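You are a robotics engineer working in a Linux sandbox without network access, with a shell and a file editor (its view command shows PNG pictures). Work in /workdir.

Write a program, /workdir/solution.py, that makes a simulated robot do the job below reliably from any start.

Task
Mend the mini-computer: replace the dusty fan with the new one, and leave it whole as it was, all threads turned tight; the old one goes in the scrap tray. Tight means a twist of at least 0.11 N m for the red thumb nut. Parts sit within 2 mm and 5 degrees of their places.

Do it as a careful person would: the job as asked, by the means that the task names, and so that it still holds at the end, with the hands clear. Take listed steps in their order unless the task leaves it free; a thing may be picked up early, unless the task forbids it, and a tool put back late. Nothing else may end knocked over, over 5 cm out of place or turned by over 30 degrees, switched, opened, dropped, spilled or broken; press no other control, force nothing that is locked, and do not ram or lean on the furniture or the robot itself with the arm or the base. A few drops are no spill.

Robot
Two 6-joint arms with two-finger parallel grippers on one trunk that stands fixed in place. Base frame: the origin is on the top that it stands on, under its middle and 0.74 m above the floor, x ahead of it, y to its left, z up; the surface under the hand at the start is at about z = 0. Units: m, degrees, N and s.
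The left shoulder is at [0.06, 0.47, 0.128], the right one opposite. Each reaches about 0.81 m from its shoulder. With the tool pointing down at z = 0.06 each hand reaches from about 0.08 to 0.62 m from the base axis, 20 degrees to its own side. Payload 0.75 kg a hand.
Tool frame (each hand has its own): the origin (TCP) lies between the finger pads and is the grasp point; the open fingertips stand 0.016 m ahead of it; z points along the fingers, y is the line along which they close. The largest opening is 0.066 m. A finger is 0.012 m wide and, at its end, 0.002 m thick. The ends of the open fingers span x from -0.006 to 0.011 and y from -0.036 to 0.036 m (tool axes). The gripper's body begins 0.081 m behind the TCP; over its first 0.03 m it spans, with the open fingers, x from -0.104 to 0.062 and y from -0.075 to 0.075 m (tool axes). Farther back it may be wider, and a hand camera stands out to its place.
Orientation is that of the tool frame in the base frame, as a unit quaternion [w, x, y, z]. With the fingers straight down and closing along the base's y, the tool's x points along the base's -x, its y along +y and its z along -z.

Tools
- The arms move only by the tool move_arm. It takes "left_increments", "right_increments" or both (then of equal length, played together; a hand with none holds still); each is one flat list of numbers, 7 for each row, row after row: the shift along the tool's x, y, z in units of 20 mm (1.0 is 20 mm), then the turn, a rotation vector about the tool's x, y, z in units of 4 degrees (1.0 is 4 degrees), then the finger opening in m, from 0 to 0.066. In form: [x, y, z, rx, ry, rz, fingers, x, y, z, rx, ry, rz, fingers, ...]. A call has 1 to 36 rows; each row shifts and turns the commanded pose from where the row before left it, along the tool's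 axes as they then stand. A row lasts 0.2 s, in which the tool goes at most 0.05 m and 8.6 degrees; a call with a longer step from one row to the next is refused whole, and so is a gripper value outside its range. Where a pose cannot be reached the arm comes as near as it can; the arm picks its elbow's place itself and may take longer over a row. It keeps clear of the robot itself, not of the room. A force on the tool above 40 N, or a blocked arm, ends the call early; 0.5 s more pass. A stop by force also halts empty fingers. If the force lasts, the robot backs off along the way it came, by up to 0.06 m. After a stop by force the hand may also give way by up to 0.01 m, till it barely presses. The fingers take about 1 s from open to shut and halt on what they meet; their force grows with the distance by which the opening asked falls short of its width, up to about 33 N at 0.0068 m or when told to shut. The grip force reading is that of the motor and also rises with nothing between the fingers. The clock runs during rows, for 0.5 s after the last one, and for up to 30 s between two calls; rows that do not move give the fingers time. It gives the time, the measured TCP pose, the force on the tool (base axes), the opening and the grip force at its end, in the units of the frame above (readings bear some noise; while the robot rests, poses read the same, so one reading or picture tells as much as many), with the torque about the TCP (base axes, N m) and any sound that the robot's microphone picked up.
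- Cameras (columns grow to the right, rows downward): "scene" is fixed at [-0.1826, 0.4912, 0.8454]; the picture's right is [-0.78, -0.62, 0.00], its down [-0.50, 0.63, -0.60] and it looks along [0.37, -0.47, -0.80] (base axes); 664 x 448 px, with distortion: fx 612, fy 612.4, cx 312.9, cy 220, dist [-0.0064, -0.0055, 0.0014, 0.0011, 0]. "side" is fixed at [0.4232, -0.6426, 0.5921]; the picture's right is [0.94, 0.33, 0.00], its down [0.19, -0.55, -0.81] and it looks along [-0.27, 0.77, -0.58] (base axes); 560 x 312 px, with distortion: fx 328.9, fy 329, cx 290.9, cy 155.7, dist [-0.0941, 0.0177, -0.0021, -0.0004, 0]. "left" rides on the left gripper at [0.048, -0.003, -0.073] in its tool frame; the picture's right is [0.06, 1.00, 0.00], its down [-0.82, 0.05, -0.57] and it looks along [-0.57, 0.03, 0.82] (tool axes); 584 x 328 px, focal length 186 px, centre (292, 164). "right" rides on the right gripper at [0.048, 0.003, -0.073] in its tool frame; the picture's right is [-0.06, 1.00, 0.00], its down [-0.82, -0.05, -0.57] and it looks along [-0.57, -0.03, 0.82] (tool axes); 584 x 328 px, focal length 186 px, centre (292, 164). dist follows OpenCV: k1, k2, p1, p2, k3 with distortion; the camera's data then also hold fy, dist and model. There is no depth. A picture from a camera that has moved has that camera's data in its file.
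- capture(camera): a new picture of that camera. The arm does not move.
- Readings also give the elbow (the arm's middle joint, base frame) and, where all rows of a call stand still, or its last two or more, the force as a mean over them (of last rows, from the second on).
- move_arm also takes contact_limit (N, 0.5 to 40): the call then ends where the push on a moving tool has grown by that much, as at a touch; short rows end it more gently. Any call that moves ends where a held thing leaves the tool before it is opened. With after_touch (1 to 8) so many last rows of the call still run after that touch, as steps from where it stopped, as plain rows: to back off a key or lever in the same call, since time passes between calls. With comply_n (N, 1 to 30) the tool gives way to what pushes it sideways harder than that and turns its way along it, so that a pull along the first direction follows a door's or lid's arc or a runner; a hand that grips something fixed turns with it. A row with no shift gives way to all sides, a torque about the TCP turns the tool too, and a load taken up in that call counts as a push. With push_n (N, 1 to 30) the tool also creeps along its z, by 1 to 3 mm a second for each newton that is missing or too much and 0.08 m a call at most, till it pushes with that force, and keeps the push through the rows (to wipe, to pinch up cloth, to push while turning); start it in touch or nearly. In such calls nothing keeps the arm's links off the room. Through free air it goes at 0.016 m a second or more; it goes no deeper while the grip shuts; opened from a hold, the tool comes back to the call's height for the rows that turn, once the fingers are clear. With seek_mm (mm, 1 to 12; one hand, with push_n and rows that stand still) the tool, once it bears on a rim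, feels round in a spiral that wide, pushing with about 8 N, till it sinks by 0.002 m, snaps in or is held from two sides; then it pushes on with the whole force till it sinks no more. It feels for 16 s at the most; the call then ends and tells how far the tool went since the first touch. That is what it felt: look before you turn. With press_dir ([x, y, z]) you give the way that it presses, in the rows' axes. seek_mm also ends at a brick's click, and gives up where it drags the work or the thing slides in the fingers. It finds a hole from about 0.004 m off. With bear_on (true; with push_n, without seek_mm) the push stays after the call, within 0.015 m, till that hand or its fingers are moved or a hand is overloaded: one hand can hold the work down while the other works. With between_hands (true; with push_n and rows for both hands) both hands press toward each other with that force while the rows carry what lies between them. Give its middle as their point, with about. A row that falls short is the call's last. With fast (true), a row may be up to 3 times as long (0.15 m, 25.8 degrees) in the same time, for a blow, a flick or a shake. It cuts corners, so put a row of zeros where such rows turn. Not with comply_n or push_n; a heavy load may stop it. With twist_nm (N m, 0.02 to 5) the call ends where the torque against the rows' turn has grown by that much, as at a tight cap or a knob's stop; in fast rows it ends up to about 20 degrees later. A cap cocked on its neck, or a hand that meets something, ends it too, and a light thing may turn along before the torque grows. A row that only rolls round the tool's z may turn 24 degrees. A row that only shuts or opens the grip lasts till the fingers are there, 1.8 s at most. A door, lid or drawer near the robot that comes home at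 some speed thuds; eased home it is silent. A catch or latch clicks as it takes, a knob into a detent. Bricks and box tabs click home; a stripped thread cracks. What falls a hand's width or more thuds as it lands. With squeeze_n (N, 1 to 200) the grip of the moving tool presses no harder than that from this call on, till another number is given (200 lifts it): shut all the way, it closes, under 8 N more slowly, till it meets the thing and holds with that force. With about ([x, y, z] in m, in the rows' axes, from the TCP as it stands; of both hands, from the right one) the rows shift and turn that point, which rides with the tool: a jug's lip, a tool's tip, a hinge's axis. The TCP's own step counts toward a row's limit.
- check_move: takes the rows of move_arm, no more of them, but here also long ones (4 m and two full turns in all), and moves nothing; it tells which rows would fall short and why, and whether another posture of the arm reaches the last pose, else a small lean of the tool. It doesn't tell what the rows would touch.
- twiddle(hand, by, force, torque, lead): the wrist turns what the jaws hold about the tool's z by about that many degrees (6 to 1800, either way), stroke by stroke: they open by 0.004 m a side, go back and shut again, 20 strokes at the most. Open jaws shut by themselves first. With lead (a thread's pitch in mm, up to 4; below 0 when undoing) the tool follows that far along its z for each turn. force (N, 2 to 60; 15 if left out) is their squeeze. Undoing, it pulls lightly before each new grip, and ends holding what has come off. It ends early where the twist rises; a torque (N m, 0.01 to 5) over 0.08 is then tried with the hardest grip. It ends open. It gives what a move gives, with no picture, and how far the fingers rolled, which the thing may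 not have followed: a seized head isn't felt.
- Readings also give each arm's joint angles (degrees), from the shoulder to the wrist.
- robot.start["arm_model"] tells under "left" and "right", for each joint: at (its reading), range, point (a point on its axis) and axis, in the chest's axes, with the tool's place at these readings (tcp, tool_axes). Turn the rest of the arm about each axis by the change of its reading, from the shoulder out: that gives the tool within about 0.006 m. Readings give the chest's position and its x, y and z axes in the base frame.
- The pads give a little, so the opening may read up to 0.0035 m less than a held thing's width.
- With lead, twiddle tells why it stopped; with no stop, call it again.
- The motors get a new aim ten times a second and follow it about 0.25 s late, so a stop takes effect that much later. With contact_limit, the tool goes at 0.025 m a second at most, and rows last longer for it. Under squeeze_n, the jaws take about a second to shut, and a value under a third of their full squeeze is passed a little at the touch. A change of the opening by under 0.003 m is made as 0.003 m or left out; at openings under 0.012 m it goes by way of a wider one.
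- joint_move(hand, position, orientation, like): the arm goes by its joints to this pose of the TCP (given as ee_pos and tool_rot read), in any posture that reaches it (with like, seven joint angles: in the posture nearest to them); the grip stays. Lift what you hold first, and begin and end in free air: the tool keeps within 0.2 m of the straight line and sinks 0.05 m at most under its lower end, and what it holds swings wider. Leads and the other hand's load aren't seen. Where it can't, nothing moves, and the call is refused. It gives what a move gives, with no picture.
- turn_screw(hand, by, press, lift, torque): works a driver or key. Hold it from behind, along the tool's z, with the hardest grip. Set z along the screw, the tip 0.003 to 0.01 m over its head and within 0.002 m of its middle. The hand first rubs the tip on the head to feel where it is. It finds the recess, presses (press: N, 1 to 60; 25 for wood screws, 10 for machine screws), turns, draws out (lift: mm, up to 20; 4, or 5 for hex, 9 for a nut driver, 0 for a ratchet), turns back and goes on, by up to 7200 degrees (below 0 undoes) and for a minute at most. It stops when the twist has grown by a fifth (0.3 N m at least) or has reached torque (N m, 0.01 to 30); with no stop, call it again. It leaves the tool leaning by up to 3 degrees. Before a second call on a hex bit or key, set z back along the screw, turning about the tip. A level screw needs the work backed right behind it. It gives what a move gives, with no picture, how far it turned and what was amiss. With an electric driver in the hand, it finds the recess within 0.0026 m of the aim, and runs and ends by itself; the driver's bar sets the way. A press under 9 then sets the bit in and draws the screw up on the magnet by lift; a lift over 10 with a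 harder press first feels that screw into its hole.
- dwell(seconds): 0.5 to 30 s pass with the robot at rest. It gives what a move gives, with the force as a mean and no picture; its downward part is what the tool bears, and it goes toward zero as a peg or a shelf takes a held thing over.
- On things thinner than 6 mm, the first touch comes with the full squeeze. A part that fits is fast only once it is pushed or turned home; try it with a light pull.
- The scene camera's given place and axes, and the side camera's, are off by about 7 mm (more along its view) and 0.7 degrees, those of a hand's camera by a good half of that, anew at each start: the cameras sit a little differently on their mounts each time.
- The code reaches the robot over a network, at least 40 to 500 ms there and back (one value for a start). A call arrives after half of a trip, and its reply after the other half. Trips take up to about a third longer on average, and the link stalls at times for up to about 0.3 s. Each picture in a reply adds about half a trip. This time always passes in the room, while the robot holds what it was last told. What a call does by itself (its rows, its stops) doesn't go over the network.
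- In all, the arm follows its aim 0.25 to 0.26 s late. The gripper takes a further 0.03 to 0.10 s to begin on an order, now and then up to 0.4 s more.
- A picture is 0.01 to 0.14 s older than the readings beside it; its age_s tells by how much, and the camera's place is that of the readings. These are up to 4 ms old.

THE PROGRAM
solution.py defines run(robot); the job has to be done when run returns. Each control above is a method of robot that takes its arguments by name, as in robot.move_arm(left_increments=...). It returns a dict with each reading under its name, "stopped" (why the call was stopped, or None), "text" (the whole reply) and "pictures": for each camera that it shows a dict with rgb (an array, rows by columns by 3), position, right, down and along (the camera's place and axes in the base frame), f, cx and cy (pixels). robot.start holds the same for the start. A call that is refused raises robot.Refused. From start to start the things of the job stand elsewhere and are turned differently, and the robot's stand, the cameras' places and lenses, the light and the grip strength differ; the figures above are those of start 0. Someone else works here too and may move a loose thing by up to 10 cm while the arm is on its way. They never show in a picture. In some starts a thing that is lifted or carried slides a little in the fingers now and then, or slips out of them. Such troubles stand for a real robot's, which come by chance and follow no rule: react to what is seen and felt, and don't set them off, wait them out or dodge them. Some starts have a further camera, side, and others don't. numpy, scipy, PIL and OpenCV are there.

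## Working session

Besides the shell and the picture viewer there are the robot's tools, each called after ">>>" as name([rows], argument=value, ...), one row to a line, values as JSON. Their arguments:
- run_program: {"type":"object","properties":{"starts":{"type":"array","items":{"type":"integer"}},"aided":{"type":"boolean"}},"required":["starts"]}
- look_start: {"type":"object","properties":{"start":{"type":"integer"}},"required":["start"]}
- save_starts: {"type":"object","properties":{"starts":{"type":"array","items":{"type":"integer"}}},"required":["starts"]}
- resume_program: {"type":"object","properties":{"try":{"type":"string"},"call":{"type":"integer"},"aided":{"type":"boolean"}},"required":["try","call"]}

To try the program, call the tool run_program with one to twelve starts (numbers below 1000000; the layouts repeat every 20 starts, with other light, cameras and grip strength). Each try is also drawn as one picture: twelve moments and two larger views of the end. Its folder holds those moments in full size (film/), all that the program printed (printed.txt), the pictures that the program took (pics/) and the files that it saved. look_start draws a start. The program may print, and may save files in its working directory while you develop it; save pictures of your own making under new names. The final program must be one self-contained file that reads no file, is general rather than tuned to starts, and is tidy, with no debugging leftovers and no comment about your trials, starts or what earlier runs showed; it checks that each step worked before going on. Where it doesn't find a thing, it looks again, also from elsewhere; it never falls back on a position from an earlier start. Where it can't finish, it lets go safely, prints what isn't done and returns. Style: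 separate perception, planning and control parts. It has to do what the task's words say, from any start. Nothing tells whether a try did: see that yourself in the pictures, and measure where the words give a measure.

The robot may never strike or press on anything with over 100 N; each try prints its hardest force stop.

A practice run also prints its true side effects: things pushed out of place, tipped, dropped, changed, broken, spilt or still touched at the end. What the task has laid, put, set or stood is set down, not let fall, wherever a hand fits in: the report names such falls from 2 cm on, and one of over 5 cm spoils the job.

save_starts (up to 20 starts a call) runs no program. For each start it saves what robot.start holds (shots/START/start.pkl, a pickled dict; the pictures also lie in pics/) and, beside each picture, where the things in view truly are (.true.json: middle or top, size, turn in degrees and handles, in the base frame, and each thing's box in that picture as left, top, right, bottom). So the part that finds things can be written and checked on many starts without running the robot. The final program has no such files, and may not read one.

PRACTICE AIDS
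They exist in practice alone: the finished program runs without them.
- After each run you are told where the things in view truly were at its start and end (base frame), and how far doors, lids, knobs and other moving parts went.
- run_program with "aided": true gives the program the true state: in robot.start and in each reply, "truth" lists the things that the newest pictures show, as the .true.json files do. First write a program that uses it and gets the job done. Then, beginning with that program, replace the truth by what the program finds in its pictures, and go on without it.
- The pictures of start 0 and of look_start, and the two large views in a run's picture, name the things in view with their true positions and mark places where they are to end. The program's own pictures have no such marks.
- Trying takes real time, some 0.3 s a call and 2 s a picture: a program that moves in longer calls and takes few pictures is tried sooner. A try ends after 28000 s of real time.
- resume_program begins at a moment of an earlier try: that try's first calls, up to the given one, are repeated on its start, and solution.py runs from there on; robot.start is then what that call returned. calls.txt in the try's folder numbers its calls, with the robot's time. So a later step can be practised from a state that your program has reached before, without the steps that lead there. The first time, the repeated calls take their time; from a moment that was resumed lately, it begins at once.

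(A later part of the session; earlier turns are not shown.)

```bash
cd /workdir && wc -l src/*.py && ls dev && cat dev/mock.py
```

```text
  117 src/a_geometry.py
  432 src/b_perception.py
  246 src/c_planning.py
  275 src/d_control.py
  532 src/e_job.py
 1602 total
arm.py
base.pkl
build.py
build.sh
e1.py
e2.py
e3.py
e4.py
e5.py
e6.py
e7.py
e8.py
ed.py
ex_lib.py
fing.pkl
hooks.py
inject.py
kin.pkl
kin.py
lg.py
mock.py
mont.py
mv.py
nl.py
s1.py
s2.py
sm.py
t1.py
t10.py
t11.py
t12.py
t13.py
t14.py
t15.py
t16.py
t17.py
t18.py
t19.py
t2.py
t20.py
t21.py
t22.py
t23.py
t24.py
t25.py
t26.py
t27.py
t28.py
t29.py
t3.py
t30.py
t31.py
t32.py
t33.py
t34.py
t35.py
t36.py
t37.py
t38.py
t39.py
t4.py
t40.py
t41.py
t42.py
t43.py
t44.py
t45.py
t46.py
t47.py
t48.py
t49.py
t5.py
t50.py
t6.py
t6b.py
t7.py
t8.py
t9.py
tw.py
vis.py
x1.py
x2.py
x3.py
x4.py
x40.py
x41.py
"""Kinematic mock: the real planning and job code on random layouts, with perfect joints and perception."""
import os; os.environ['OMP_NUM_THREADS']=os.environ['OPENBLAS_NUM_THREADS']='1'
import sys,glob,pickle,io,time,traceback
exec(''.join(open(f).read() for f in sorted(glob.glob('/workdir/src/*.py'))))
cv2.setNumThreads(1); np.set_printoptions(precision=3,suppress=True,linewidth=200)
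STARTS=[pickle.load(open('/workdir/shots/%d/start.pkl'%s,'rb')) for s in range(20)]
LOG=[]; _STATE={'calls':0}; W=None
def note(*a,**k): LOG.append(' '.join('<%.0f %.0f %.0f y%.0f t%.0f>'%(*x[:3,3]*1000,yaw_of(x),tilt_of(x)) if isinstance(x,np.ndarray) and x.shape==(4,4) else str(x) for x in a)[:150])
def checkpoint(job,name): W.step=name if 'setback' not in name else W.step; note('===',name)
def box(f,sx,sy,sz): return carry(f,grid((-sx/2,sx/2),(-sy/2,sy/2),(0,sz)))
def poly(f,sx,sy): return np.float32(carry(f,np.array([[-1,-1,0],[-1,1,0],[1,1,0],[1,-1,0]])*(sx/2,sy/2,0))[:,:2])
def overlap(a,b): return cv2.intersectConvexConvex(a,b)[0]>0
class World:
    def __init__(s,seed):
        r=s.r=np.random.default_rng(seed); U=r.uniform; s.round=r.random()<0.15
        while True:
            T=level(U(.3,.4),U(-.04,.04),0,180) if s.round else np.eye(4)
            s.leaf=T@level(U(.42,.58),U(-.09,.13),0,U(-4,4))
            case=T@level(U(.125,.38),U(-.09,.13),0,U(-180,180)); scrap=T@level(U(.15,.39),U(.2,.36),0,U(-125,-55)); s.tray=T@level(U(.19,.41),U(-.32,-.17),0,U(-30,30))
            a,d=U(0,360),U(.03,.095); tilt=U(0,19) if d<.06 else U(10,19)
            fan=s.tray@level(yaw=a)@pose(rotation_by(Y*math.radians(tilt)),(d,0,.008))@level(yaw=U(0,90))
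            P=[poly(s.leaf,.193+.02,.44),poly(case,.15,.136),poly(scrap,.16,.14),poly(s.tray,.14,.14),poly(np.eye(4),.11,.11),poly(level(.06,.47),.22,.22),poly(level(.06,-.47),.22,.22)]
            far=lambda f:min(np.hypot(f[0,3]-.06,f[1,3]-y) for y in (.47,-.47))
            if any(overlap(p,q) for p,q in itertools.combinations(P,2)) or overlap(poly(fan,.06,.06),P[0]) or overlap(poly(fan,.06,.06),P[1]): continue
            if far(case)>.56 or far(scrap)<.2 or far(fan)<.18: continue
            break
        s.at={CASE:case,SCRAP_TRAY:scrap,NEW_FAN:fan,OLD_FAN:case@THE_OLD_FAN.seat,LID:case@THE_LID.seat,NUT:case@level(x=.04,z=.0502)}
        s.st=STARTS[7 if s.round else r.choice([i for i in range(20) if i!=7])]; s.side=r.random()<.5
        s.held=None; s.hits={}; s.step=''; s.mover=r.choice([NEW_FAN,LID,NUT,SCRAP_TRAY,None]); s.moved=''; s.nut=.0502
        s.text='%scase %s leaf %s scrap %s fan %s'%('ROUND '*s.round,*['(%.0f %.0f %.0f)'%(f[0,3]*1e3,f[1,3]*1e3,yaw_of(f)) for f in (case,s.leaf,scrap,fan)])
    def hulls(s,arms):
        H=[carry(s.leaf,[(x,y,z) for y in (-.21,.21) for x,z in ((-.0965,0),(.0965,0),(.055,.265))]),box(s.tray,.12,.12,.008),np.vstack([ring(.05,12),ring(.05,12)+.04*Z]),np.vstack([ring(.02,8),ring(.02,8)+.45*Z])]
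        H+=[k.corners(f) for k,f in s.at.items()]
        for a in arms:
            b=a.linkage.pivots[0]*(1,1,0); H+=[np.vstack([ring(.1,8)+b,ring(.06,8)+b+.12*Z]),carry(a.tool,grid((-.06,.06),(-.06,.06),(-.08,-.22)))]
            e=b+.42*Z
            for p,q in ((b,e),(e,a.tool[:3,3]+.2*Z)): H.append(np.vstack([p+grid((-.03,.03),(-.03,.03),(-.03,.03)),q+grid((-.03,.03),(-.03,.03),(-.03,.03))]))
        return H
    def render(s,pic,arms,error):
        v=View(pic); im=np.full(pic['rgb'].shape,150,np.uint8)
        ray=carry(pose(v.camera[:3,:3]),np.dstack([(np.dstack(np.meshgrid(np.arange(im.shape[1]),np.arange(im.shape[0])))-v.centre)/v.focal,np.ones(im.shape[:2])]))
        P=v.camera[:3,3]+ray*(v.camera[2,3]/np.maximum(-ray[...,2:],1e-3)); x0,x1=(-.3,.45) if s.round else (-.15,s.leaf[0,3]+.13)
        im[(P[...,0]>x0)&(P[...,0]<x1)&(abs(P[...,1])<.6)]=(80,110,135); v.distortion=v.distortion*0
        for h in s.hulls(arms):
            if carry(inverse(v.camera),h)[:,2].min()>.01: cv2.fillConvexPoly(im,cv2.convexHull(v.project(h).clip(-5000,5000).astype(np.int32)),(150,150,150))
        return dict(pic,rgb=im,dist=np.zeros(5),position=np.array(pic['position'])+s.r.normal(0,error,3))
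    def support(s,shape,f):
        c=inverse(s.at[CASE])@f; part={p.shape:p for p in (THE_NUT,THE_LID,THE_OLD_FAN,THE_NEW_FAN)}[shape]
        if apart(c,part.seat)<.01: return part.seat[2,3]
        return .003 if apart(f,s.at[SCRAP_TRAY])<.04 else 0.
    def check(s,arm):
        P=carry(arm.tool,BODY)
        if s.held and s.held[0] is arm: P=np.vstack([P,s.held[1].corners(arm.tool@s.held[2])])
        L=carry(inverse(s.leaf),P); depth=np.min([L[:,0]+.0965-L[:,2]*.57,.0965-L[:,0],.21-abs(L[:,1]),.265-L[:,2]],0).max()
        mast=(np.where(P[:,2]<.04,.05,.022)-np.hypot(P[:,0],P[:,1])).max()
        for n,d in (('leaflet',depth),('mast',mast)):
            if d>s.hits.get(n,(0.002,))[0]: s.hits[n]=(round(d,3),s.step,tuple((arm.tool[:3,3]*1000).round()),len(LOG))
    def disturb(s,shape):
        if shape is not s.mover or s.at[shape][2,3]>.02 or (s.held and s.held[1] is shape) or (shape in (LID,NUT) and 'put' not in s.step): return
        s.mover=None
        for _ in range(50):
            a=s.r.uniform(0,6.3); f=levelled(level(*s.r.uniform(.04,.1)*np.array([np.cos(a),np.sin(a)]))@s.at[shape],0)
            P=[poly(s.leaf,.213,.44),poly(s.tray,.13,.13),poly(np.eye(4),.11,.11),poly(level(.06,.47),.22,.22),poly(level(.06,-.47),.22,.22)]+[poly(g,*k.size[:2]+.03) for k,g in s.at.items() if k is not shape]
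            if not any(overlap(poly(f,*shape.size[:2]),p) for p in P) and .18<min(np.hypot(f[0,3]-.06,f[1,3]-y) for y in (.47,-.47))<.57 and f[0,3]>-.1:
                s.at[shape]=f; s.moved='moved %s to (%.0f %.0f)'%(shape.name,*f[:2,3]*1000); note(s.moved); return
BODY=np.vstack([grid((-104,62),(-50,-25,0,25,50),(-81,-111)),grid((-60,-20,20),(-72,72),(-81,-111)),grid([0],(-36,36),[16]),ring(35,8)-(0,0,190)])*MM
class Robot:
    class Refused(Exception): pass
    def __init__(s): s.start=dict(W.st); s.arms=[]; s.start['pictures']={k:W.render(v,[],.008) for k,v in W.st['pictures'].items() if k=='scene' or (k=='side' and W.side)}
    def capture(s,camera): return dict(pictures={camera:W.render(W.st['pictures'][camera],s.arms,.008)})
Arm.LEAD=Arm.LEAD*0; Arm.LEAD_RANGE=Arm.LEAD_RANGE*0
def resync(s): s.command=s.joints; s.robot.arms.append(s) if s not in s.robot.arms else 0
def play(s,commands,**o):
    _STATE['calls']+=1
    for a,c in zip([s.command]+commands,commands):
        if (c<s.linkage.limits[:,0]).any() or (c>s.linkage.limits[:,1]).any() or abs(c-a)[:5].max()>.5: note('LIMIT',np.degrees(a),np.degrees(c)); s.command=s.joints; raise Setback('joint limit')
        t=s.linkage.tool(c)
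        if W.held and W.held[0] is s:
            f=t@W.held[2]
            if f[2,3]<min(W.support(W.held[1],f)-.0008,W.at[W.held[1]][2,3]-1e-4): continue
            W.at[W.held[1]]=f
        s.joints=c; s.tool,s.jacobian=s.linkage.tool_and_jacobian(c); s.reading=s.tool; W.check(s)
    s.command=commands[-1]
    if s.opening>0: s.gap=s.opening; W.held=None if W.held and W.held[0] is s else W.held
def grasp(s,part,squeeze):
    s.opening=0.; s.gap=part.width; W.held=(s,part.shape,inverse(s.tool)@W.at[part.shape]); note('shut',s.tool,'ease',s.linkage.ease(s.tool))
def look(s):
    pic=W.st['pictures'][s.side]; cam=s.tool@MOUNT[s.side]
    pic=dict(pic,position=cam[:3,3],right=cam[:3,0],down=cam[:3,1],along=cam[:3,2])
    v=View(W.render(pic,[],.004) if W.step=='survey' else pic); hide_fingers(v,s.tool,s.gap); return v
def sight(s,arm,shape,slack,heights=()):
    W.disturb(shape); v=arm.look(); f=W.at[shape]; seen,seat=s.look_of(shape); px=v.project(carry(f@seat,grid((-.3,0,.3),(-.3,0,.3),[1])*seen.size))
    note('see',shape.name,f,'from',arm.tool)
    if v.shows(px).mean()<.3 or apart(f,s.where[shape])>.13: s.lost.add(shape); raise Setback(f'the {shape.name} is not where it was')
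    s.where[shape]=f; return f
def search_in(s,views,shape):
    f=W.at[shape]; s.where[shape]=level(*W.r.normal(0,.012,2))@f; s.lost.discard(shape)
_roll=Arm.roll
def roll(s,a): _roll(s,a); return .3*(W.step=='tighten_nut' and s.opening==0)
def on_stud(s,arm): s.see_computer(arm); return .05 if W.step!='take_nut_off' else .054
MOUNT={k:inverse(pose(Rotation.from_quat(np.roll(STARTS[0][k+'_tool_rot'],-1)).as_matrix(),STARTS[0][k+'_ee_pos']))@View(STARTS[0]['pictures'][k]).camera for k in ('left','right')}
Arm.resync,Arm.play,Arm.grasp,Arm.look,Arm.roll,Arm.learn_level=resync,play,grasp,look,roll,lambda s,f:f
Scene.sight,Scene.search_in,Scene.see_nut_on_stud=sight,search_in,on_stud
fit_edges=lambda v,shape,*a,**k:Sighting(inverse(W.at[CASE])@W.at[shape],1,100)
_unscrew=Handler.unscrew
def unscrew(s): W.at[NUT]=W.at[CASE]@THE_NUT.seat; return _unscrew(s)
Handler.unscrew=unscrew
def one(seed):
    global W
    W=World(seed); LOG.clear(); _STATE['calls']=0; out=io.StringIO(); t=time.time()
    with contextlib.redirect_stdout(out):
        try: run(Robot())
        except Exception: print('CRASH',traceback.format_exc()[-400:])
    lines=out.getvalue().splitlines(); ok=lines[-1].startswith('Done')
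    return seed,ok,W.text+' '+W.moved+' side'*W.side,W.hits,list(dict.fromkeys(lines[:-1] if ok else lines)),_STATE['calls'],time.time()-t
if __name__=='__main__':
    if len(sys.argv)==2:
        r=one(int(sys.argv[1])); print('\n'.join('%d %s'%(i,l) for i,l in enumerate(LOG) if not l.startswith(('sink','aim','roll')))); print(r)
    else:
        import multiprocessing as mp
        R=mp.Pool(os.cpu_count()).map(one,range(int(sys.argv[1]),int(sys.argv[2])),1); pickle.dump(R,open('/workdir/dev/mock.pkl','wb'))
        for seed,ok,text,hits,lines,calls,t in R:
            if not ok or any(h[0]>.015 for h in hits.values()): print(seed,'ok' if ok else 'FAILED',text,{k:v[:3] for k,v in hits.items()},lines[:4] if not ok else '')
        print('done',sum(r[1] for r in R),'of',len(R),'with hits',sum(bool(r[3]) for r in R),'setbacks',sum(bool(r[4]) for r in R),'cpu',np.mean([r[6] for r in R]))
```

```bash
cd /workdir && cat src/a_geometry.py src/c_planning.py
```

```text
"""Mend the mini-computer: nut off, lid off, dusty fan to the scrap tray, new fan in, lid on, nut tight.

Parts of this file: geometry, perception, planning, control, and the job that ties them together.
Lengths are in metres. Angles are in degrees, except joint angles, which are in radians.
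"""
import contextlib
import copy
import functools
import itertools
import math
from collections import namedtuple

import cv2
import numpy as np
from scipy.spatial.transform import Rotation

MM = 0.001

# ---------------------------------------------------------------------------------------------------------------------
# Geometry
# ---------------------------------------------------------------------------------------------------------------------

X, Y, Z = np.eye(3)


def pose(rotation=None, position=(0, 0, 0)):
    result = np.eye(4)
    if rotation is not None:
        result[:3, :3] = rotation
    result[:3, 3] = position
    return result


def rotation_by(vector):
    """The rotation matrix of a rotation vector in radians."""
    return cv2.Rodrigues(np.asarray(vector, float))[0]


def rotation_vector(frame):
    return Rotation.from_matrix(frame[:3, :3]).as_rotvec()


def nearest_rotation(axes):
    left, _, right = np.linalg.svd(np.array(axes, float).T)
    return left @ right


def level(x=0.0, y=0.0, z=0.0, yaw=0.0):
    return pose(rotation_by(Z * math.radians(yaw)), (x, y, z))


def pointing_down(x=0.0, y=0.0, z=0.0, yaw=0.0):
    """A tool pose with the fingers straight down and the hand camera looking along the yaw."""
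    return level(x, y, z, yaw) @ np.diag([-1.0, 1.0, -1.0, 1.0])


def inverse(frame):
    return pose(frame[:3, :3].T, -frame[:3, :3].T @ frame[:3, 3])


def carry(frame, points):
    return np.asarray(points, float) @ frame[:3, :3].T + frame[:3, 3]


def raised(frame, height):
    return level(z=height) @ frame


def yaw_of(frame):
    return math.degrees(math.atan2(frame[1, 0], frame[0, 0]))


def tilt_of(frame):
    return math.degrees(math.acos(min(1.0, abs(frame[2, 2]))))


def levelled(frame, height):
    return level(frame[0, 3], frame[1, 3], height, yaw_of(frame))


def with_yaw(frame, yaw):
    return level(*frame[:3, 3], yaw)


def offset_between(goal, frame):
    """The shift and the turn (radians) that take a frame to its goal, as six numbers."""
    return np.r_[goal[:3, 3] - frame[:3, 3], rotation_vector(goal @ inverse(frame))]


def apart(first, second):
    """How far two frames lie apart, seen from above."""
    return float(np.linalg.norm((first - second)[:2, 3]))


def turn_between(goal, frame):
    """The turn about the vertical, in degrees, that takes a frame to its goal."""
    return (yaw_of(goal) - yaw_of(frame) + 180) % 360 - 180


def unit(vectors):
    return vectors / np.maximum(np.linalg.norm(vectors, axis=-1, keepdims=True), 1e-12)


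def grid(*axes):
    return np.stack(np.meshgrid(*axes, indexing="ij"), -1).reshape(-1, len(axes))


def spread(half, step):
    count = int(half / step + 1e-6)
    return step * np.arange(-count, count + 1)


def ring(radius, count):
    angles = np.arange(count) * 2 * math.pi / count
    return radius * np.stack([np.cos(angles), np.sin(angles), 0 * angles], 1)


# ---------------------------------------------------------------------------------------------------------------------
# Planning
# ---------------------------------------------------------------------------------------------------------------------

TURNING_JOINTS = [0, 1, 3, 4, 5, 6]
SHOULDER, ELBOW, WRIST, ROLL = 1, 2, [3, 4, 5], 5
GRIPPER_BODY = np.vstack([grid((-104, 66), (-55, -20, 20, 55), [-90]), grid((-60, -20, 20), (-72, 72), [-90])]) * MM


class Linkage:
    """The kinematics of one arm, from the robot's own model of it."""

    def __init__(self, model, chest):
        self.home = np.radians(model["at"])[TURNING_JOINTS]
        self.limits = np.radians(model["range"])[TURNING_JOINTS]
        self.axes = unit(np.array(model["axis"])[TURNING_JOINTS]) @ chest[:3, :3].T
        self.pivots = carry(chest, np.array(model["point"])[TURNING_JOINTS])
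        self.home_tool = chest @ pose(nearest_rotation(model["tool_axes"]), model["tcp"])
        self.roll_sense = np.sign(self.axes[ROLL] @ self.home_tool[:3, 2])
        self.axes[ROLL], self.pivots[ROLL] = self.roll_sense * self.home_tool[:3, 2], self.home_tool[:3, 3]

    def tool_and_jacobian(self, joints):
        moved, axes, pivots = np.eye(4), [], []
        for axis, pivot, angle in zip(self.axes, self.pivots, joints - self.home):
            axes.append(moved[:3, :3] @ axis)
            pivots.append(carry(moved, pivot))
            turn = rotation_by(axis * angle)
            moved = moved @ pose(turn, pivot - turn @ pivot)
        tool = moved @ self.home_tool
        return tool, np.c_[np.cross(axes, tool[:3, 3] - pivots), axes].T

    def tool(self, joints):
        return self.tool_and_jacobian(joints)[0]

    def solve(self, goal, joints):
        for _ in range(30):
            tool, jacobian = self.tool_and_jacobian(joints)
            error = offset_between(goal, tool)
            if abs(error).max() < 1e-6:
                break
            step = np.linalg.solve(jacobian.T @ jacobian + 1e-7 * np.eye(6), jacobian.T @ error)
            joints = joints + step * min(1.0, 0.3 / abs(step).max())
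        return joints

    def path(self, first, last, pace):
        """Joint angles, one set a row, that take the tool along a line, bent round the arm's base, easing in and out."""
        poses = [self.tool(first + (last - first) * share) for share in np.linspace(0, 1, 9)]
        turn = sum(np.linalg.norm(offset_between(*pair)[3:]) for pair in zip(poses, poses[1:]))
        start, way = poses[0][:3, 3], (poses[-1] - poses[0])[:3, 3]
        count = math.ceil(max(np.linalg.norm(way) / pace, math.degrees(turn) / 7.5, 0.1))
        speeds = np.r_[0.25, 0.75, np.ones(count - 2), 0.75, 0.25] if count > 2 else np.ones(count)
        nearest, result = [min(np.linalg.norm(self.outward(end)), 0.27) for end in (start, start + way)], []
        for share in np.cumsum(speeds) / speeds.sum():
            joints, point = first + (last - first) * share, start + way * share
            away = self.outward(point)
            point += unit(away) * max(0.0, np.interp(share, (0, 1), nearest) - np.linalg.norm(away))
            result.append(self.solve(pose(self.tool(joints)[:3, :3], point), joints))
        return result

    def outward(self, point):
        """The level way from the arm's base to a point."""
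        return (point - self.pivots[0]) * (1, 1, 0)

    def bearing(self, frame):
        away = self.outward(frame[:3, 3])
        return math.degrees(math.atan2(away[1], away[0]))

    def posture(self, goal):
        """The joint angles, elbow up, that put the tool at a goal."""
        joints = np.radians([self.axes[0, 2] * self.bearing(goal), 20, 75, 0, 85, 0])
        joints[ROLL] = self.roll_sense * rotation_vector(inverse(self.tool(joints)) @ goal)[2]
        return (self.solve(goal, joints) + math.pi) % (2 * math.pi) - math.pi

    def roll(self, goal):
        """The angle by which the wrist is rolled about the tool's z at a goal."""
        return self.roll_sense * math.degrees(self.posture(goal)[ROLL])

    def upright(self, frame, height, roll=0.0):
        """The tool pointing down above a frame, with the wrist rolled by an angle about the tool's z."""
        return pointing_down(frame[0, 3], frame[1, 3], frame[2, 3] + height, self.bearing(frame) - roll)

    def ease(self, goal):
        """How comfortably a goal is reached, in degrees of spare joint travel; below zero it is out of reach."""
        joints = self.posture(goal)
        if abs(offset_between(goal, self.tool(joints))).max() > MM:
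            return -90.0
        spare = np.degrees(np.minimum(joints - self.limits[:, 0], self.limits[:, 1] - joints))
        return float(min(spare[ELBOW] - 20, 3 * (spare.min() - 5), 50))

    def suits(self, goal, least):
        """Whether a goal is reached with some ease, and with the elbow not so far back that it might meet a wall."""
        return self.ease(goal) >= least and self.posture(goal)[SHOULDER] > math.radians(-17)

    def within_reach(self, goal, least):
        """The goal, drawn toward the middle of the arm's range as far as it takes to suit the arm."""
        away = self.outward(goal[:3, 3])
        drawn = (pose(None, share * (0.35 * unit(away) - away)) @ goal for share in np.linspace(0, 1, 41))
        return next((frame for frame in drawn if self.suits(frame, least)), goal)

    def vantage(self, goal, frame, least):
        """The goal, swung about a frame that it looks at as far as it takes to suit the arm."""
        point, away = frame[:3, 3], self.outward(frame[:3, 3])
        axis = unit(np.cross(Z, away)) * np.sign(0.35 - np.linalg.norm(away))
        turns = (rotation_by(axis * angle) for angle in np.radians(np.arange(0, 41, 2)))
        swung = (pose(turn, point - turn @ point) @ goal for turn in turns)
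        return next((frame for frame in swung if self.suits(frame, least)), self.within_reach(goal, least))

    def covers(self, places, least):
        """At which places on the table the upright tool works with some ease, both low down and raised."""
        radii, ahead = np.arange(0.15, 0.7, 0.01), unit(X * 0.2 - self.pivots[0] * (0, 1, 0))
        suited = [all(self.suits(self.upright(level(*(self.pivots[0] + radius * ahead)[:2]), height), least)
                      for height in (0.02, 0.13)) for radius in radii]
        return np.interp(np.linalg.norm(places - self.pivots[0, :2], axis=1), radii, suited, 0, 0) > 0.5


def rows_between(first, last):
    """The shifts and turns, in move_arm's units and within its limits, that lead from one tool pose to another."""
    step = inverse(first) @ last
    shift, turn = step[:3, 3], np.degrees(rotation_vector(step))
    only_rolls = max(np.linalg.norm(shift), np.linalg.norm(turn[:2])) < 1e-6
    if only_rolls and abs(turn[2]) < 23.5:
        return [[0, 0, 0, 0, 0, turn[2] / 4]]
    count = math.ceil(max(np.linalg.norm(shift) / 0.048, np.linalg.norm(turn) / 8.4))
    return [[*shift @ rotation_by(np.radians(turn) * row / count) / 0.02 / count, *turn / 4 / count]
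            for row in range(count)]


def with_fewest_joints(effect, change):
    """A change of joint angles with much the same effect that spares the big, sticky joints a small correction."""
    if abs(change[[SHOULDER, ELBOW]]).max() > math.radians(4):
        return change
    for used in (WRIST, [0] + WRIST, [ELBOW] + WRIST, [0, ELBOW] + WRIST):
        smaller = np.zeros(6)
        smaller[used] = np.linalg.lstsq(effect[:, used], effect @ change, rcond=None)[0]
        if np.linalg.norm(effect @ (change - smaller)) < 0.7:
            return smaller
    return change


class Bench:
    """A map of where the bare table has been seen. What hides a wide piece of it is taken to be tall."""

    CELL, TRUNK, WIDE, BERTH = 5 * MM, 0.05, 0.085, 0.10
    XS, YS = np.arange(-0.2, 0.65, CELL), np.arange(-0.55, 0.55, CELL)
    PLACES = grid(XS, YS)

    def __init__(self):
        self.bare = np.zeros((len(self.XS), len(self.YS)), bool)
        self.from_tall = np.zeros(self.bare.shape)

    def distance_to(self, mask):
        return cv2.distanceTransform((~mask).astype(np.uint8), cv2.DIST_L2, 5) * self.CELL

    def add(self, view):
        table = view.colour_maps(self.XS, self.YS, 0.0)[1]["table"].astype(np.uint8)
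        self.bare |= cv2.morphologyEx(cv2.medianBlur(table, 3), cv2.MORPH_OPEN, np.ones((5, 5), np.uint8)) > 0

    def under(self, footprints):
        """The cells that lie under some things, each given by its corners."""
        mask = np.zeros(self.bare.shape, np.uint8)
        for corners in footprints:
            cv2.fillConvexPoly(mask, cv2.convexHull(self.cells(corners)[:, ::-1]), 1)
        return mask > 0

    def find_tall_things(self, low_footprints):
        low = self.bare | self.under(low_footprints)
        tall = ~low & (self.distance_to(self.distance_to(low) > self.WIDE) < 1.4 * self.WIDE)
        self.from_tall = np.minimum(self.distance_to(tall) - self.distance_to(~tall),
                                    np.hypot(self.XS[:, None], self.YS) - self.TRUNK)

    def cells(self, points):
        index = ((points[..., :2] - self.PLACES[0]) / self.CELL).round().astype(np.int32)
        return index.clip(0, np.array(self.bare.shape) - 1)

    def elbow_room(self, points):
        """How far each point lies from the nearest tall thing; below zero it is inside one."""
        return self.from_tall[tuple(np.moveaxis(self.cells(points), -1, 0))]

    def room_on_way(self, linkage, start, end, rolls):
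        """The least room that the gripper's body has on straight ways between places, as the wrist rolls evenly."""
        shares = np.linspace(0, 1, 13)[:, None]
        places = (start + shares[..., None] * (end - start)) @ (1, 1j)
        yaws = np.angle(places - linkage.pivots[0, :2] @ (1, 1j)) - np.radians(np.interp(shares, (0, 1), rolls))
        body = places + np.exp(1j * yaws) * (GRIPPER_BODY[:, :2] @ (-1, 1j))[:, None, None]
        return self.elbow_room(np.stack([body.real, body.imag], -1)).min((0, 1))

    def detour(self, linkage, start, goal):
        """Where to pass, and roll the wrist, between two tool poses so as to keep off tall things; None if straight."""
        ends, rolls = [start[None, :2, 3], goal[None, :2, 3]], [linkage.roll(start), linkage.roll(goal)]
        needed = min(0.03, *(self.room_on_way(linkage, end, end, [roll] * 2)[0] for end, roll in zip(ends, rolls))) - 0.01
        straight = self.room_on_way(linkage, *ends, rolls)[0]
        if straight > needed:
            return None
        places = self.PLACES[::7][linkage.covers(self.PLACES[::7], 6)]
        room = np.min([self.room_on_way(linkage, end, places, [roll] * 2) for end, roll in zip(ends, rolls)]
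                      + [self.room_on_way(linkage, places, places, rolls)], 0)
        best = (np.minimum(room, needed) - 0.02 * sum(np.linalg.norm(places - end, axis=1) for end in ends)).argmax()
        return level(*places[best]) if room[best] > straight else None

    def spot(self, radius, near, footprints, linkages):
        """A roomy place near a frame where a thing of some radius can stand within the arms' reach, or None."""
        room = self.distance_to(~np.pad(self.bare[1:-1, 1:-1], 1) | self.under(footprints)).ravel() - radius
        merit = np.minimum(room, 0.04) + 0.2 * np.minimum(self.from_tall.ravel(), 0.17)
        merit -= 0.08 * np.linalg.norm(self.PLACES - near[:2, 3], axis=1)
        for ease, margin in ((18, 0.015), (12, 0.01), (8, 0.0)):
            good = (room > margin) & (self.from_tall.ravel() > self.BERTH - 0.015 + margin)
            good &= np.all([linkage.covers(self.PLACES, ease) for linkage in linkages], 0)
            if good.any():
                return level(*self.PLACES[np.where(good, merit, -1).argmax()])
        return None


class Part:
    """How a part is held, and where it belongs in the computer's frame.

    It meets its pins or stud with its `guide` point when it is `entry` above its seat. `play` is how far it may lie
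    from where it is thought to be in the fingers. In setting it down the hand may go `overrun` lower than expected.
    """

    def __init__(self, shape, seat, grips, width, opening, squeeze, play, entry, guide=(0, 0, 0), overrun=0.012):
        self.shape, self.seat, self.grips, self.play, self.overrun = shape, seat, grips, play, overrun
        self.width, self.opening, self.squeeze, self.entry, self.guide = width, opening, squeeze, entry, guide

    def variants(self, frame):
        """The poses of the part that are as good as this one."""
        return [frame @ level(yaw=yaw) for yaw in range(0, 360, self.shape.symmetry or 30)]

    def nearest_variant(self, frame, other):
        if not self.shape.symmetry:
            return frame @ level(yaw=turn_between(other, frame))
        return min(self.variants(frame), key=lambda variant: abs(turn_between(other, variant)))


def fan_part(shape):
    return Part(shape, level(x=-0.016, z=0.023), [pointing_down(z=0.020)], width=0.050, opening=0.066, squeeze=18,
                play=Slack((3 * MM, MM, 2 * MM), (2, 4, 2)), entry=0.012)


THE_OLD_FAN, THE_NEW_FAN = fan_part(OLD_FAN), fan_part(NEW_FAN)
THE_LID = Part(LID, level(z=0.027), [pointing_down(-0.008, 0, 0.042, 180), pointing_down(-0.022, 0, 0.042, 0)],
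               width=0.043, opening=0.060, squeeze=25, play=Slack((3 * MM, MM, 2 * MM), (2, 4, 2)), entry=0.010,
               guide=(0.040, 0, 0.021))
THE_NUT = Part(NUT, level(x=0.040, z=0.054), [pointing_down(z=0.0215)], width=0.020, opening=0.036, squeeze=30,
               play=Slack((3 * MM, MM, 2 * MM), 0.5), entry=0.004, overrun=0.006)
```

```bash
cd /workdir && cat src/d_control.py
```

```text
# ---------------------------------------------------------------------------------------------------------------------
# Control
# ---------------------------------------------------------------------------------------------------------------------

Tolerance = namedtuple("Tolerance", "across height turn")
ROUGH = Tolerance(8 * MM, 5 * MM, 2.5)
NEAR = Tolerance(2 * MM, 2.5 * MM, 1.2)
FINE = Tolerance(0.8 * MM, 1.3 * MM, 0.8)
Load = namedtuple("Load", "part frame")


class Setback(Exception):
    """Something did not turn out as planned; the job looks again and retries."""


class Arm:
    """One arm with its gripper and camera.

    Its joints stick, so each command leads its joint by the friction last met in that direction. Its readings are
    off by nearly constant joint offsets, which it learns by looking at things that stand level on the table.
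    """

    OPEN = 0.066
    LEAD = np.radians([[0.1, 0.0, 0.35, 0.1, 0.2, 0.2], [-0.1, -1.6, -0.6, -0.1, -0.2, -0.2]])
    LEAD_RANGE = np.radians([0.3, 1.3, 1.2, 0.6, 0.9, 0.8])

    def __init__(self, robot, side, bench):
        start = robot.start
        self.robot, self.side, self.bench, self.sign = robot, side, bench, 1 if side == "left" else -1
        self.linkage = Linkage(start["arm_model"][side],
                               pose(nearest_rotation(start["chest axes"]), start["chest position"]))
        self.offset, self.doubt = np.zeros(6), np.diag(np.radians([0.0, 0.6, 0.6, 3.0, 2.5, 0.0]) ** 2)
        self.lead, self.opening = self.LEAD.copy(), self.OPEN
        self.mount = self.load = self.goal = None
        self.read(start)
        self.resync()

    def read(self, reply):
        self.reply = {name[len(self.side) + 1:]: value for name, value in reply.items() if name.startswith(self.side)}
        self.gap = self.reply["finger_gap"]
        self.reading = pose(Rotation.from_quat(np.roll(self.reply["tool_rot"], -1)).as_matrix(), self.reply["ee_pos"])
        self.joints = self.linkage.solve(self.reading, np.radians(self.reply["joint angles"])[TURNING_JOINTS])
        self.tool, self.jacobian = self.linkage.tool_and_jacobian(self.joints + self.offset)
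        self.time = reply["t"]  # dev

    def resync(self):
        """Set the robot's commanded pose to the measured one."""
        self.command = self.joints
        try:
            self.read(self.robot.joint_move(hand=self.side, position=self.reply["ee_pos"],
                                            orientation=self.reply["tool_rot"], like=self.reply["joint angles"]))
        except self.robot.Refused:
            note("resync refused")  # dev
            self.read(self.robot.dwell(seconds=0.5))

    # Seeing

    def look(self):
        """A picture from the hand, with the fingers and the load masked."""
        view = View(self.robot.capture(camera=self.side)["pictures"][self.side])
        mount = self.mount
        if mount is None:
            found = camera_mount(view, self.reading, self.gap)
            mount = self.mount = found.frame if found.share > 0.7 else None
            note("mount", found.share, found.frame)  # dev
        if mount is None:
            mount = inverse(self.reading) @ view.camera
        view.camera = self.tool @ mount
        hide_fingers(view, self.tool, self.gap)
        keep(self, view)  # dev
        if self.load:
            self.follow_load(view.placed(mount))
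            view.hide(view.project(self.load.part.shape.corners(self.tool @ self.load.frame)))
        return view

    def follow_load(self, view):
        part, frame = self.load
        if not self.holds(part):
            raise Setback(f"the {part.shape.name} slipped from the fingers")
        found = fit_slid(view, part.shape, frame, part.play, grid((0, -3, 3), [0], (0, 3, 6, 9, -3)) * MM)
        note("held", part.shape.name, round(found.share, 2), found.count, found.frame)  # dev
        if found.share > 0.75 * part.shape.clear:
            self.load = Load(part, found.frame)

    def learn_level(self, frame):
        """Refine the joint offsets by a thing seen at this pose that truly stands level; gives its corrected pose."""
        arm, jacobian = frame[:3, 3] - self.tool[:3, 3], self.jacobian
        effect = np.array([jacobian[2] + arm[1] * jacobian[3] - arm[0] * jacobian[4], jacobian[3], jacobian[4]])
        error = np.r_[-frame[2, 3], np.cross(frame[:3, 2], Z)[:2]]
        doubt = self.doubt + np.diag(np.radians([0, 0.05, 0.05, 0.05, 0.05, 0]) ** 2)
        gain = doubt @ effect.T @ np.linalg.inv(effect @ doubt @ effect.T + np.diag([0.5 * MM, 0.002, 0.002]) ** 2)
        relative = inverse(self.tool) @ frame
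        self.offset, self.doubt = self.offset + gain @ error, doubt - gain @ effect @ doubt
        self.tool, self.jacobian = self.linkage.tool_and_jacobian(self.joints + self.offset)
        return self.tool @ relative

    # Moving

    def play(self, commands, **options):
        """Take the commanded pose through these joint angles, a row each."""
        poses = [self.linkage.tool(joints) for joints in [self.command, *commands]]
        rows = [row + [self.opening] for pair in zip(poses, poses[1:]) for row in rows_between(*pair)]
        for first in range(0, len(rows), 36):
            increments = [float(number) for row in rows[first:first + 36] for number in row]
            reply = self.robot.move_arm(**{self.side + "_increments": increments}, **options)
            self.read(reply)
            if reply["stopped"] or "out of reach" in reply["text"]:
                note(brief(reply))  # dev
                self.resync()
                raise Setback(f"the {self.side} arm stopped short: {reply['stopped'] or 'out of reach'}")
        self.command = commands[-1]

    def steer(self, change, pace):
        """Turn the joints by these angles with the tool on a straight line, each command ahead by its friction."""
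        track = [self.joints] + self.linkage.path(self.joints, self.joints + change, pace)
        lead, ways, commands = self.command - self.joints, np.full(6, -1), []
        for before, after in zip(track, track[1:]):
            moving = (abs(after - before) > 2e-4 / len(track)) & ((abs(change) > 2e-4) | (len(track) > 4))
            ways = np.where(moving, after < before, ways)
            lead = np.where(moving, self.lead[ways, range(6)], lead)
            if not commands:
                commands.append(self.command + 0.8 * (before + lead - self.command))
            commands.append(after + lead)
        self.play(commands + commands[-1:] * 2)
        for joint in np.flatnonzero((ways >= 0) & ((ways == 1) == (change < 0)) & (abs(change) > 2e-4)):
            usual, most = self.LEAD[ways[joint], joint], self.LEAD_RANGE[joint]
            self.lead[ways[joint], joint] = usual + np.clip((self.command - self.joints)[joint] - usual, -most, most)

    def go(self, goal, tolerance=ROUGH, pace=0.035):
        if tolerance is ROUGH:
            goal = self.linkage.within_reach(goal, 0)
        if self.linkage.ease(goal) < -12:
            raise Setback(f"the {self.side} arm cannot reach there")
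        target = self.linkage.posture(goal) - self.offset
        scale = np.r_[tolerance.across, tolerance.across, tolerance.height, np.radians([tolerance.turn] * 3)]
        for count in range(6):
            bears_on_something = self.tool[2, 3] > goal[2, 3] + 2 * MM and self.reply["contact_force"][2] > 17
            if np.linalg.norm(offset_between(goal, self.tool) / scale) < 1.3 or (count and bears_on_something):
                break
            self.steer(with_fewest_joints(self.jacobian / scale[:, None], target - self.joints), pace)
            _STATE.setdefault("fz", []).append(self.reply["contact_force"][2])  # dev
        count and note("go", count, goal[:3, 3] / MM, "err", offset_between(goal, self.tool), "fz", _STATE.pop("fz"), "BEARS" * bool(bears_on_something), lead=self)  # dev
        if np.linalg.norm((goal - self.tool)[:3, 3]) > 0.015:
            raise Setback(f"something is in the way of the {self.side} arm")

    def lift(self, height):
        """Go straight up, slowly, so that the load or the fingers come clear."""
        self.go(raised(self.tool, height), NEAR._replace(across=4 * MM, height=4 * MM, turn=2.5), pace=0.005)

    def lift_clear(self):
        if self.tool[2, 3] < self.clearance() - 0.015:
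            self.lift(0.02)
        self.rise_to(self.clearance())

    def rise_to(self, height):
        if self.tool[2, 3] < height - 5 * MM:
            self.go(self.above(self.tool, height - self.tool[2, 3]), pace=0.015)

    def clearance(self):
        """The height at which the fingers and the load pass over all the low things on the table."""
        return 0.083 + (self.load.part.shape.corners(self.load.frame)[:, 2].max() if self.load else 0.019)

    def fly(self, goal, tolerance=ROUGH):
        """Go to a pose; if it is not close by, keep away from tall things and come to it from above."""
        self.goal = goal
        if apart(goal, self.tool) > 0.02 or abs(turn_between(goal, self.tool)) > 12:
            self.rise_to(self.clearance())
            height = max(goal[2, 3], self.clearance())
            place = self.bench.detour(self.linkage, self.tool, goal)
            if place is not None:
                note("detour", place)  # dev
                self.go(self.linkage.upright(place, height, self.rolled()))
                self.roll(self.linkage.roll(goal) - self.rolled())
            self.go(raised(goal, height - goal[2, 3]))
        self.go(goal, tolerance, pace=0.012)

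    def above(self, frame, height):
        """The pose that points down at a frame from some height with the wrist rolled as it is."""
        return pointing_down(*frame[:3, 3] + height * Z, yaw_of(self.tool) + 180)

    def roll(self, angle):
        """Turn the tool about its own z, clockwise seen from above; gives the twist, in N m, that it then exerts."""
        count = max(1, math.ceil(abs(angle) / 22))
        turn = np.eye(6)[ROLL] * self.linkage.roll_sense * math.radians(angle)
        self.play([self.command + turn * (row + 1) / count for row in range(count)])
        note("roll", angle, -self.reading[:3, 2] @ self.reply["moment"], math.degrees((self.command - self.joints)[ROLL]), self.gap / MM)  # dev
        return -self.reading[:3, 2] @ self.reply["moment"]

    def roll_till_it_resists(self, angle, step, rise, idle):
        """Roll in steps till the twist is well above the idle ones, to which each free step adds; tells whether so."""
        for _ in range(angle // step):
            twist = self.roll(step)
            if twist > np.median(idle) + rise:
                return True
            idle.append(twist)
        return False

    def rolled(self):
        return self.linkage.roll_sense * math.degrees(self.joints[ROLL])

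    def relax(self):
        """Put each command in the middle of its friction, so that the arm neither presses nor creeps."""
        self.play(self.linkage.path(self.command, self.joints + self.lead.mean(0), 0.03))

    def aim(self, point, target, turn):
        """Set the wrist so that sinking takes a point of the load to a target, and turn the load about the vertical.

        The wrist is shaken into place with a dying swing, which beats its friction.
        """
        held, heading, used = carry(inverse(self.tool), point), level(yaw=turn) @ self.tool, [SHOULDER] + WRIST
        centre, swing = self.command.copy(), np.zeros(6)
        centre[WRIST], swing[WRIST] = (self.joints + self.lead.mean(0))[WRIST], math.radians(1)
        for count in range(7):
            point = carry(self.tool, held)
            shifts = self.jacobian[:3] + np.cross(self.jacobian[3:].T, point - self.tool[:3, 3]).T
            turn = math.radians(turn_between(heading, self.tool))
            change = np.zeros(6)
            change[used] = np.linalg.solve(np.vstack([shifts, self.jacobian[5]])[:, used], np.r_[target - point, turn])
            change[SHOULDER] = 0
            miss = max(np.linalg.norm(shifts @ change), 0.05 * abs(turn))
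            note("aim", count, "miss", shifts @ change / MM, "turn", math.degrees(turn), lead=self)  # dev
            if count == 6 or (count and miss < (0.25 + 0.12 * count) * MM):
                return
            centre = centre + change
            sizes = np.repeat([0.8, -0.68, 0.57, -0.47, 0.38, -0.3, 0.23, -0.17, 0.12, -0.08, 0.04, 0.0], 2)
            self.play([centre + size * swing for size in sizes])

    def lean(self):
        """By how many degrees the shoulder's command bears down beyond its friction."""
        return math.degrees((self.command - self.joints - self.lead[0])[SHOULDER])

    def sink(self, height, lean=1.0, straight=False):
        """Lower the tool to a height by the shoulder, or till it bears on something; tells whether it got there."""
        followed = 0.0
        while self.tool[2, 3] > height and self.lean() < lean + 0.6 * (followed > 0.35):
            before, command = self.joints[SHOULDER], self.command.copy()
            step = min(self.tool[2, 3] - height + 2 * MM, 4 * MM) / -self.jacobian[2, SHOULDER]
            command[SHOULDER] += step - math.radians(min(0.0, self.lean() + 0.3))
            if straight and self.lean() < 0.4:
                sideways = self.jacobian[[0, 1, 5]]
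                command[WRIST] -= np.linalg.solve(sideways[:, WRIST], sideways[:, SHOULDER] * step)
            self.play(self.linkage.path(self.command, command, 3 * MM) + [command])
            followed = (self.joints[SHOULDER] - before) / step
            if followed > 0.7:
                self.lead[0, SHOULDER] = (self.command - self.joints)[SHOULDER]
            note("sink", self.tool[:3, 3] / MM, "to", height / MM, "lean", self.lean(), self.reply["contact_force"])  # dev
        return self.tool[2, 3] <= height

    def stir(self, radius):
        """Move the tool round a widening and narrowing spiral by the wrist, to find a hole or settle a part."""
        lateral = np.linalg.pinv(self.jacobian[[0, 1, 5]][:, WRIST])[:, :2]
        commands = np.tile(self.command, (36, 1))
        sizes = radius * np.interp(np.arange(36), [0, 24, 34], [0.2, 1, 0])
        commands[:, WRIST] += sizes[:, None] * np.tile(ring(1, 9)[:, :2], (4, 1)) @ lateral.T
        self.play(list(commands))
        note("stir", radius / MM, self.tool[:3, 3] / MM, "lean", self.lean())  # dev

    # Gripping

    def open(self, opening=OPEN):
        self.load = None
        if abs(opening - self.opening) > MM:
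            self.opening = opening
            self.play([self.command] * 2)

    def grasp(self, part, squeeze):
        self.relax()
        self.opening = 0.0
        self.play([self.command] * 2, squeeze_n=squeeze)
        note("shut", self.gap / MM, self.reply["finger_force"], self.tool[:3, 3] / MM)  # dev
        if not self.holds(part):
            raise Setback(f"the fingers missed the {part.shape.name}")

    def holds(self, part):
        return self.opening == 0 and -4.5 * MM < self.gap - part.width < 2.5 * MM
```

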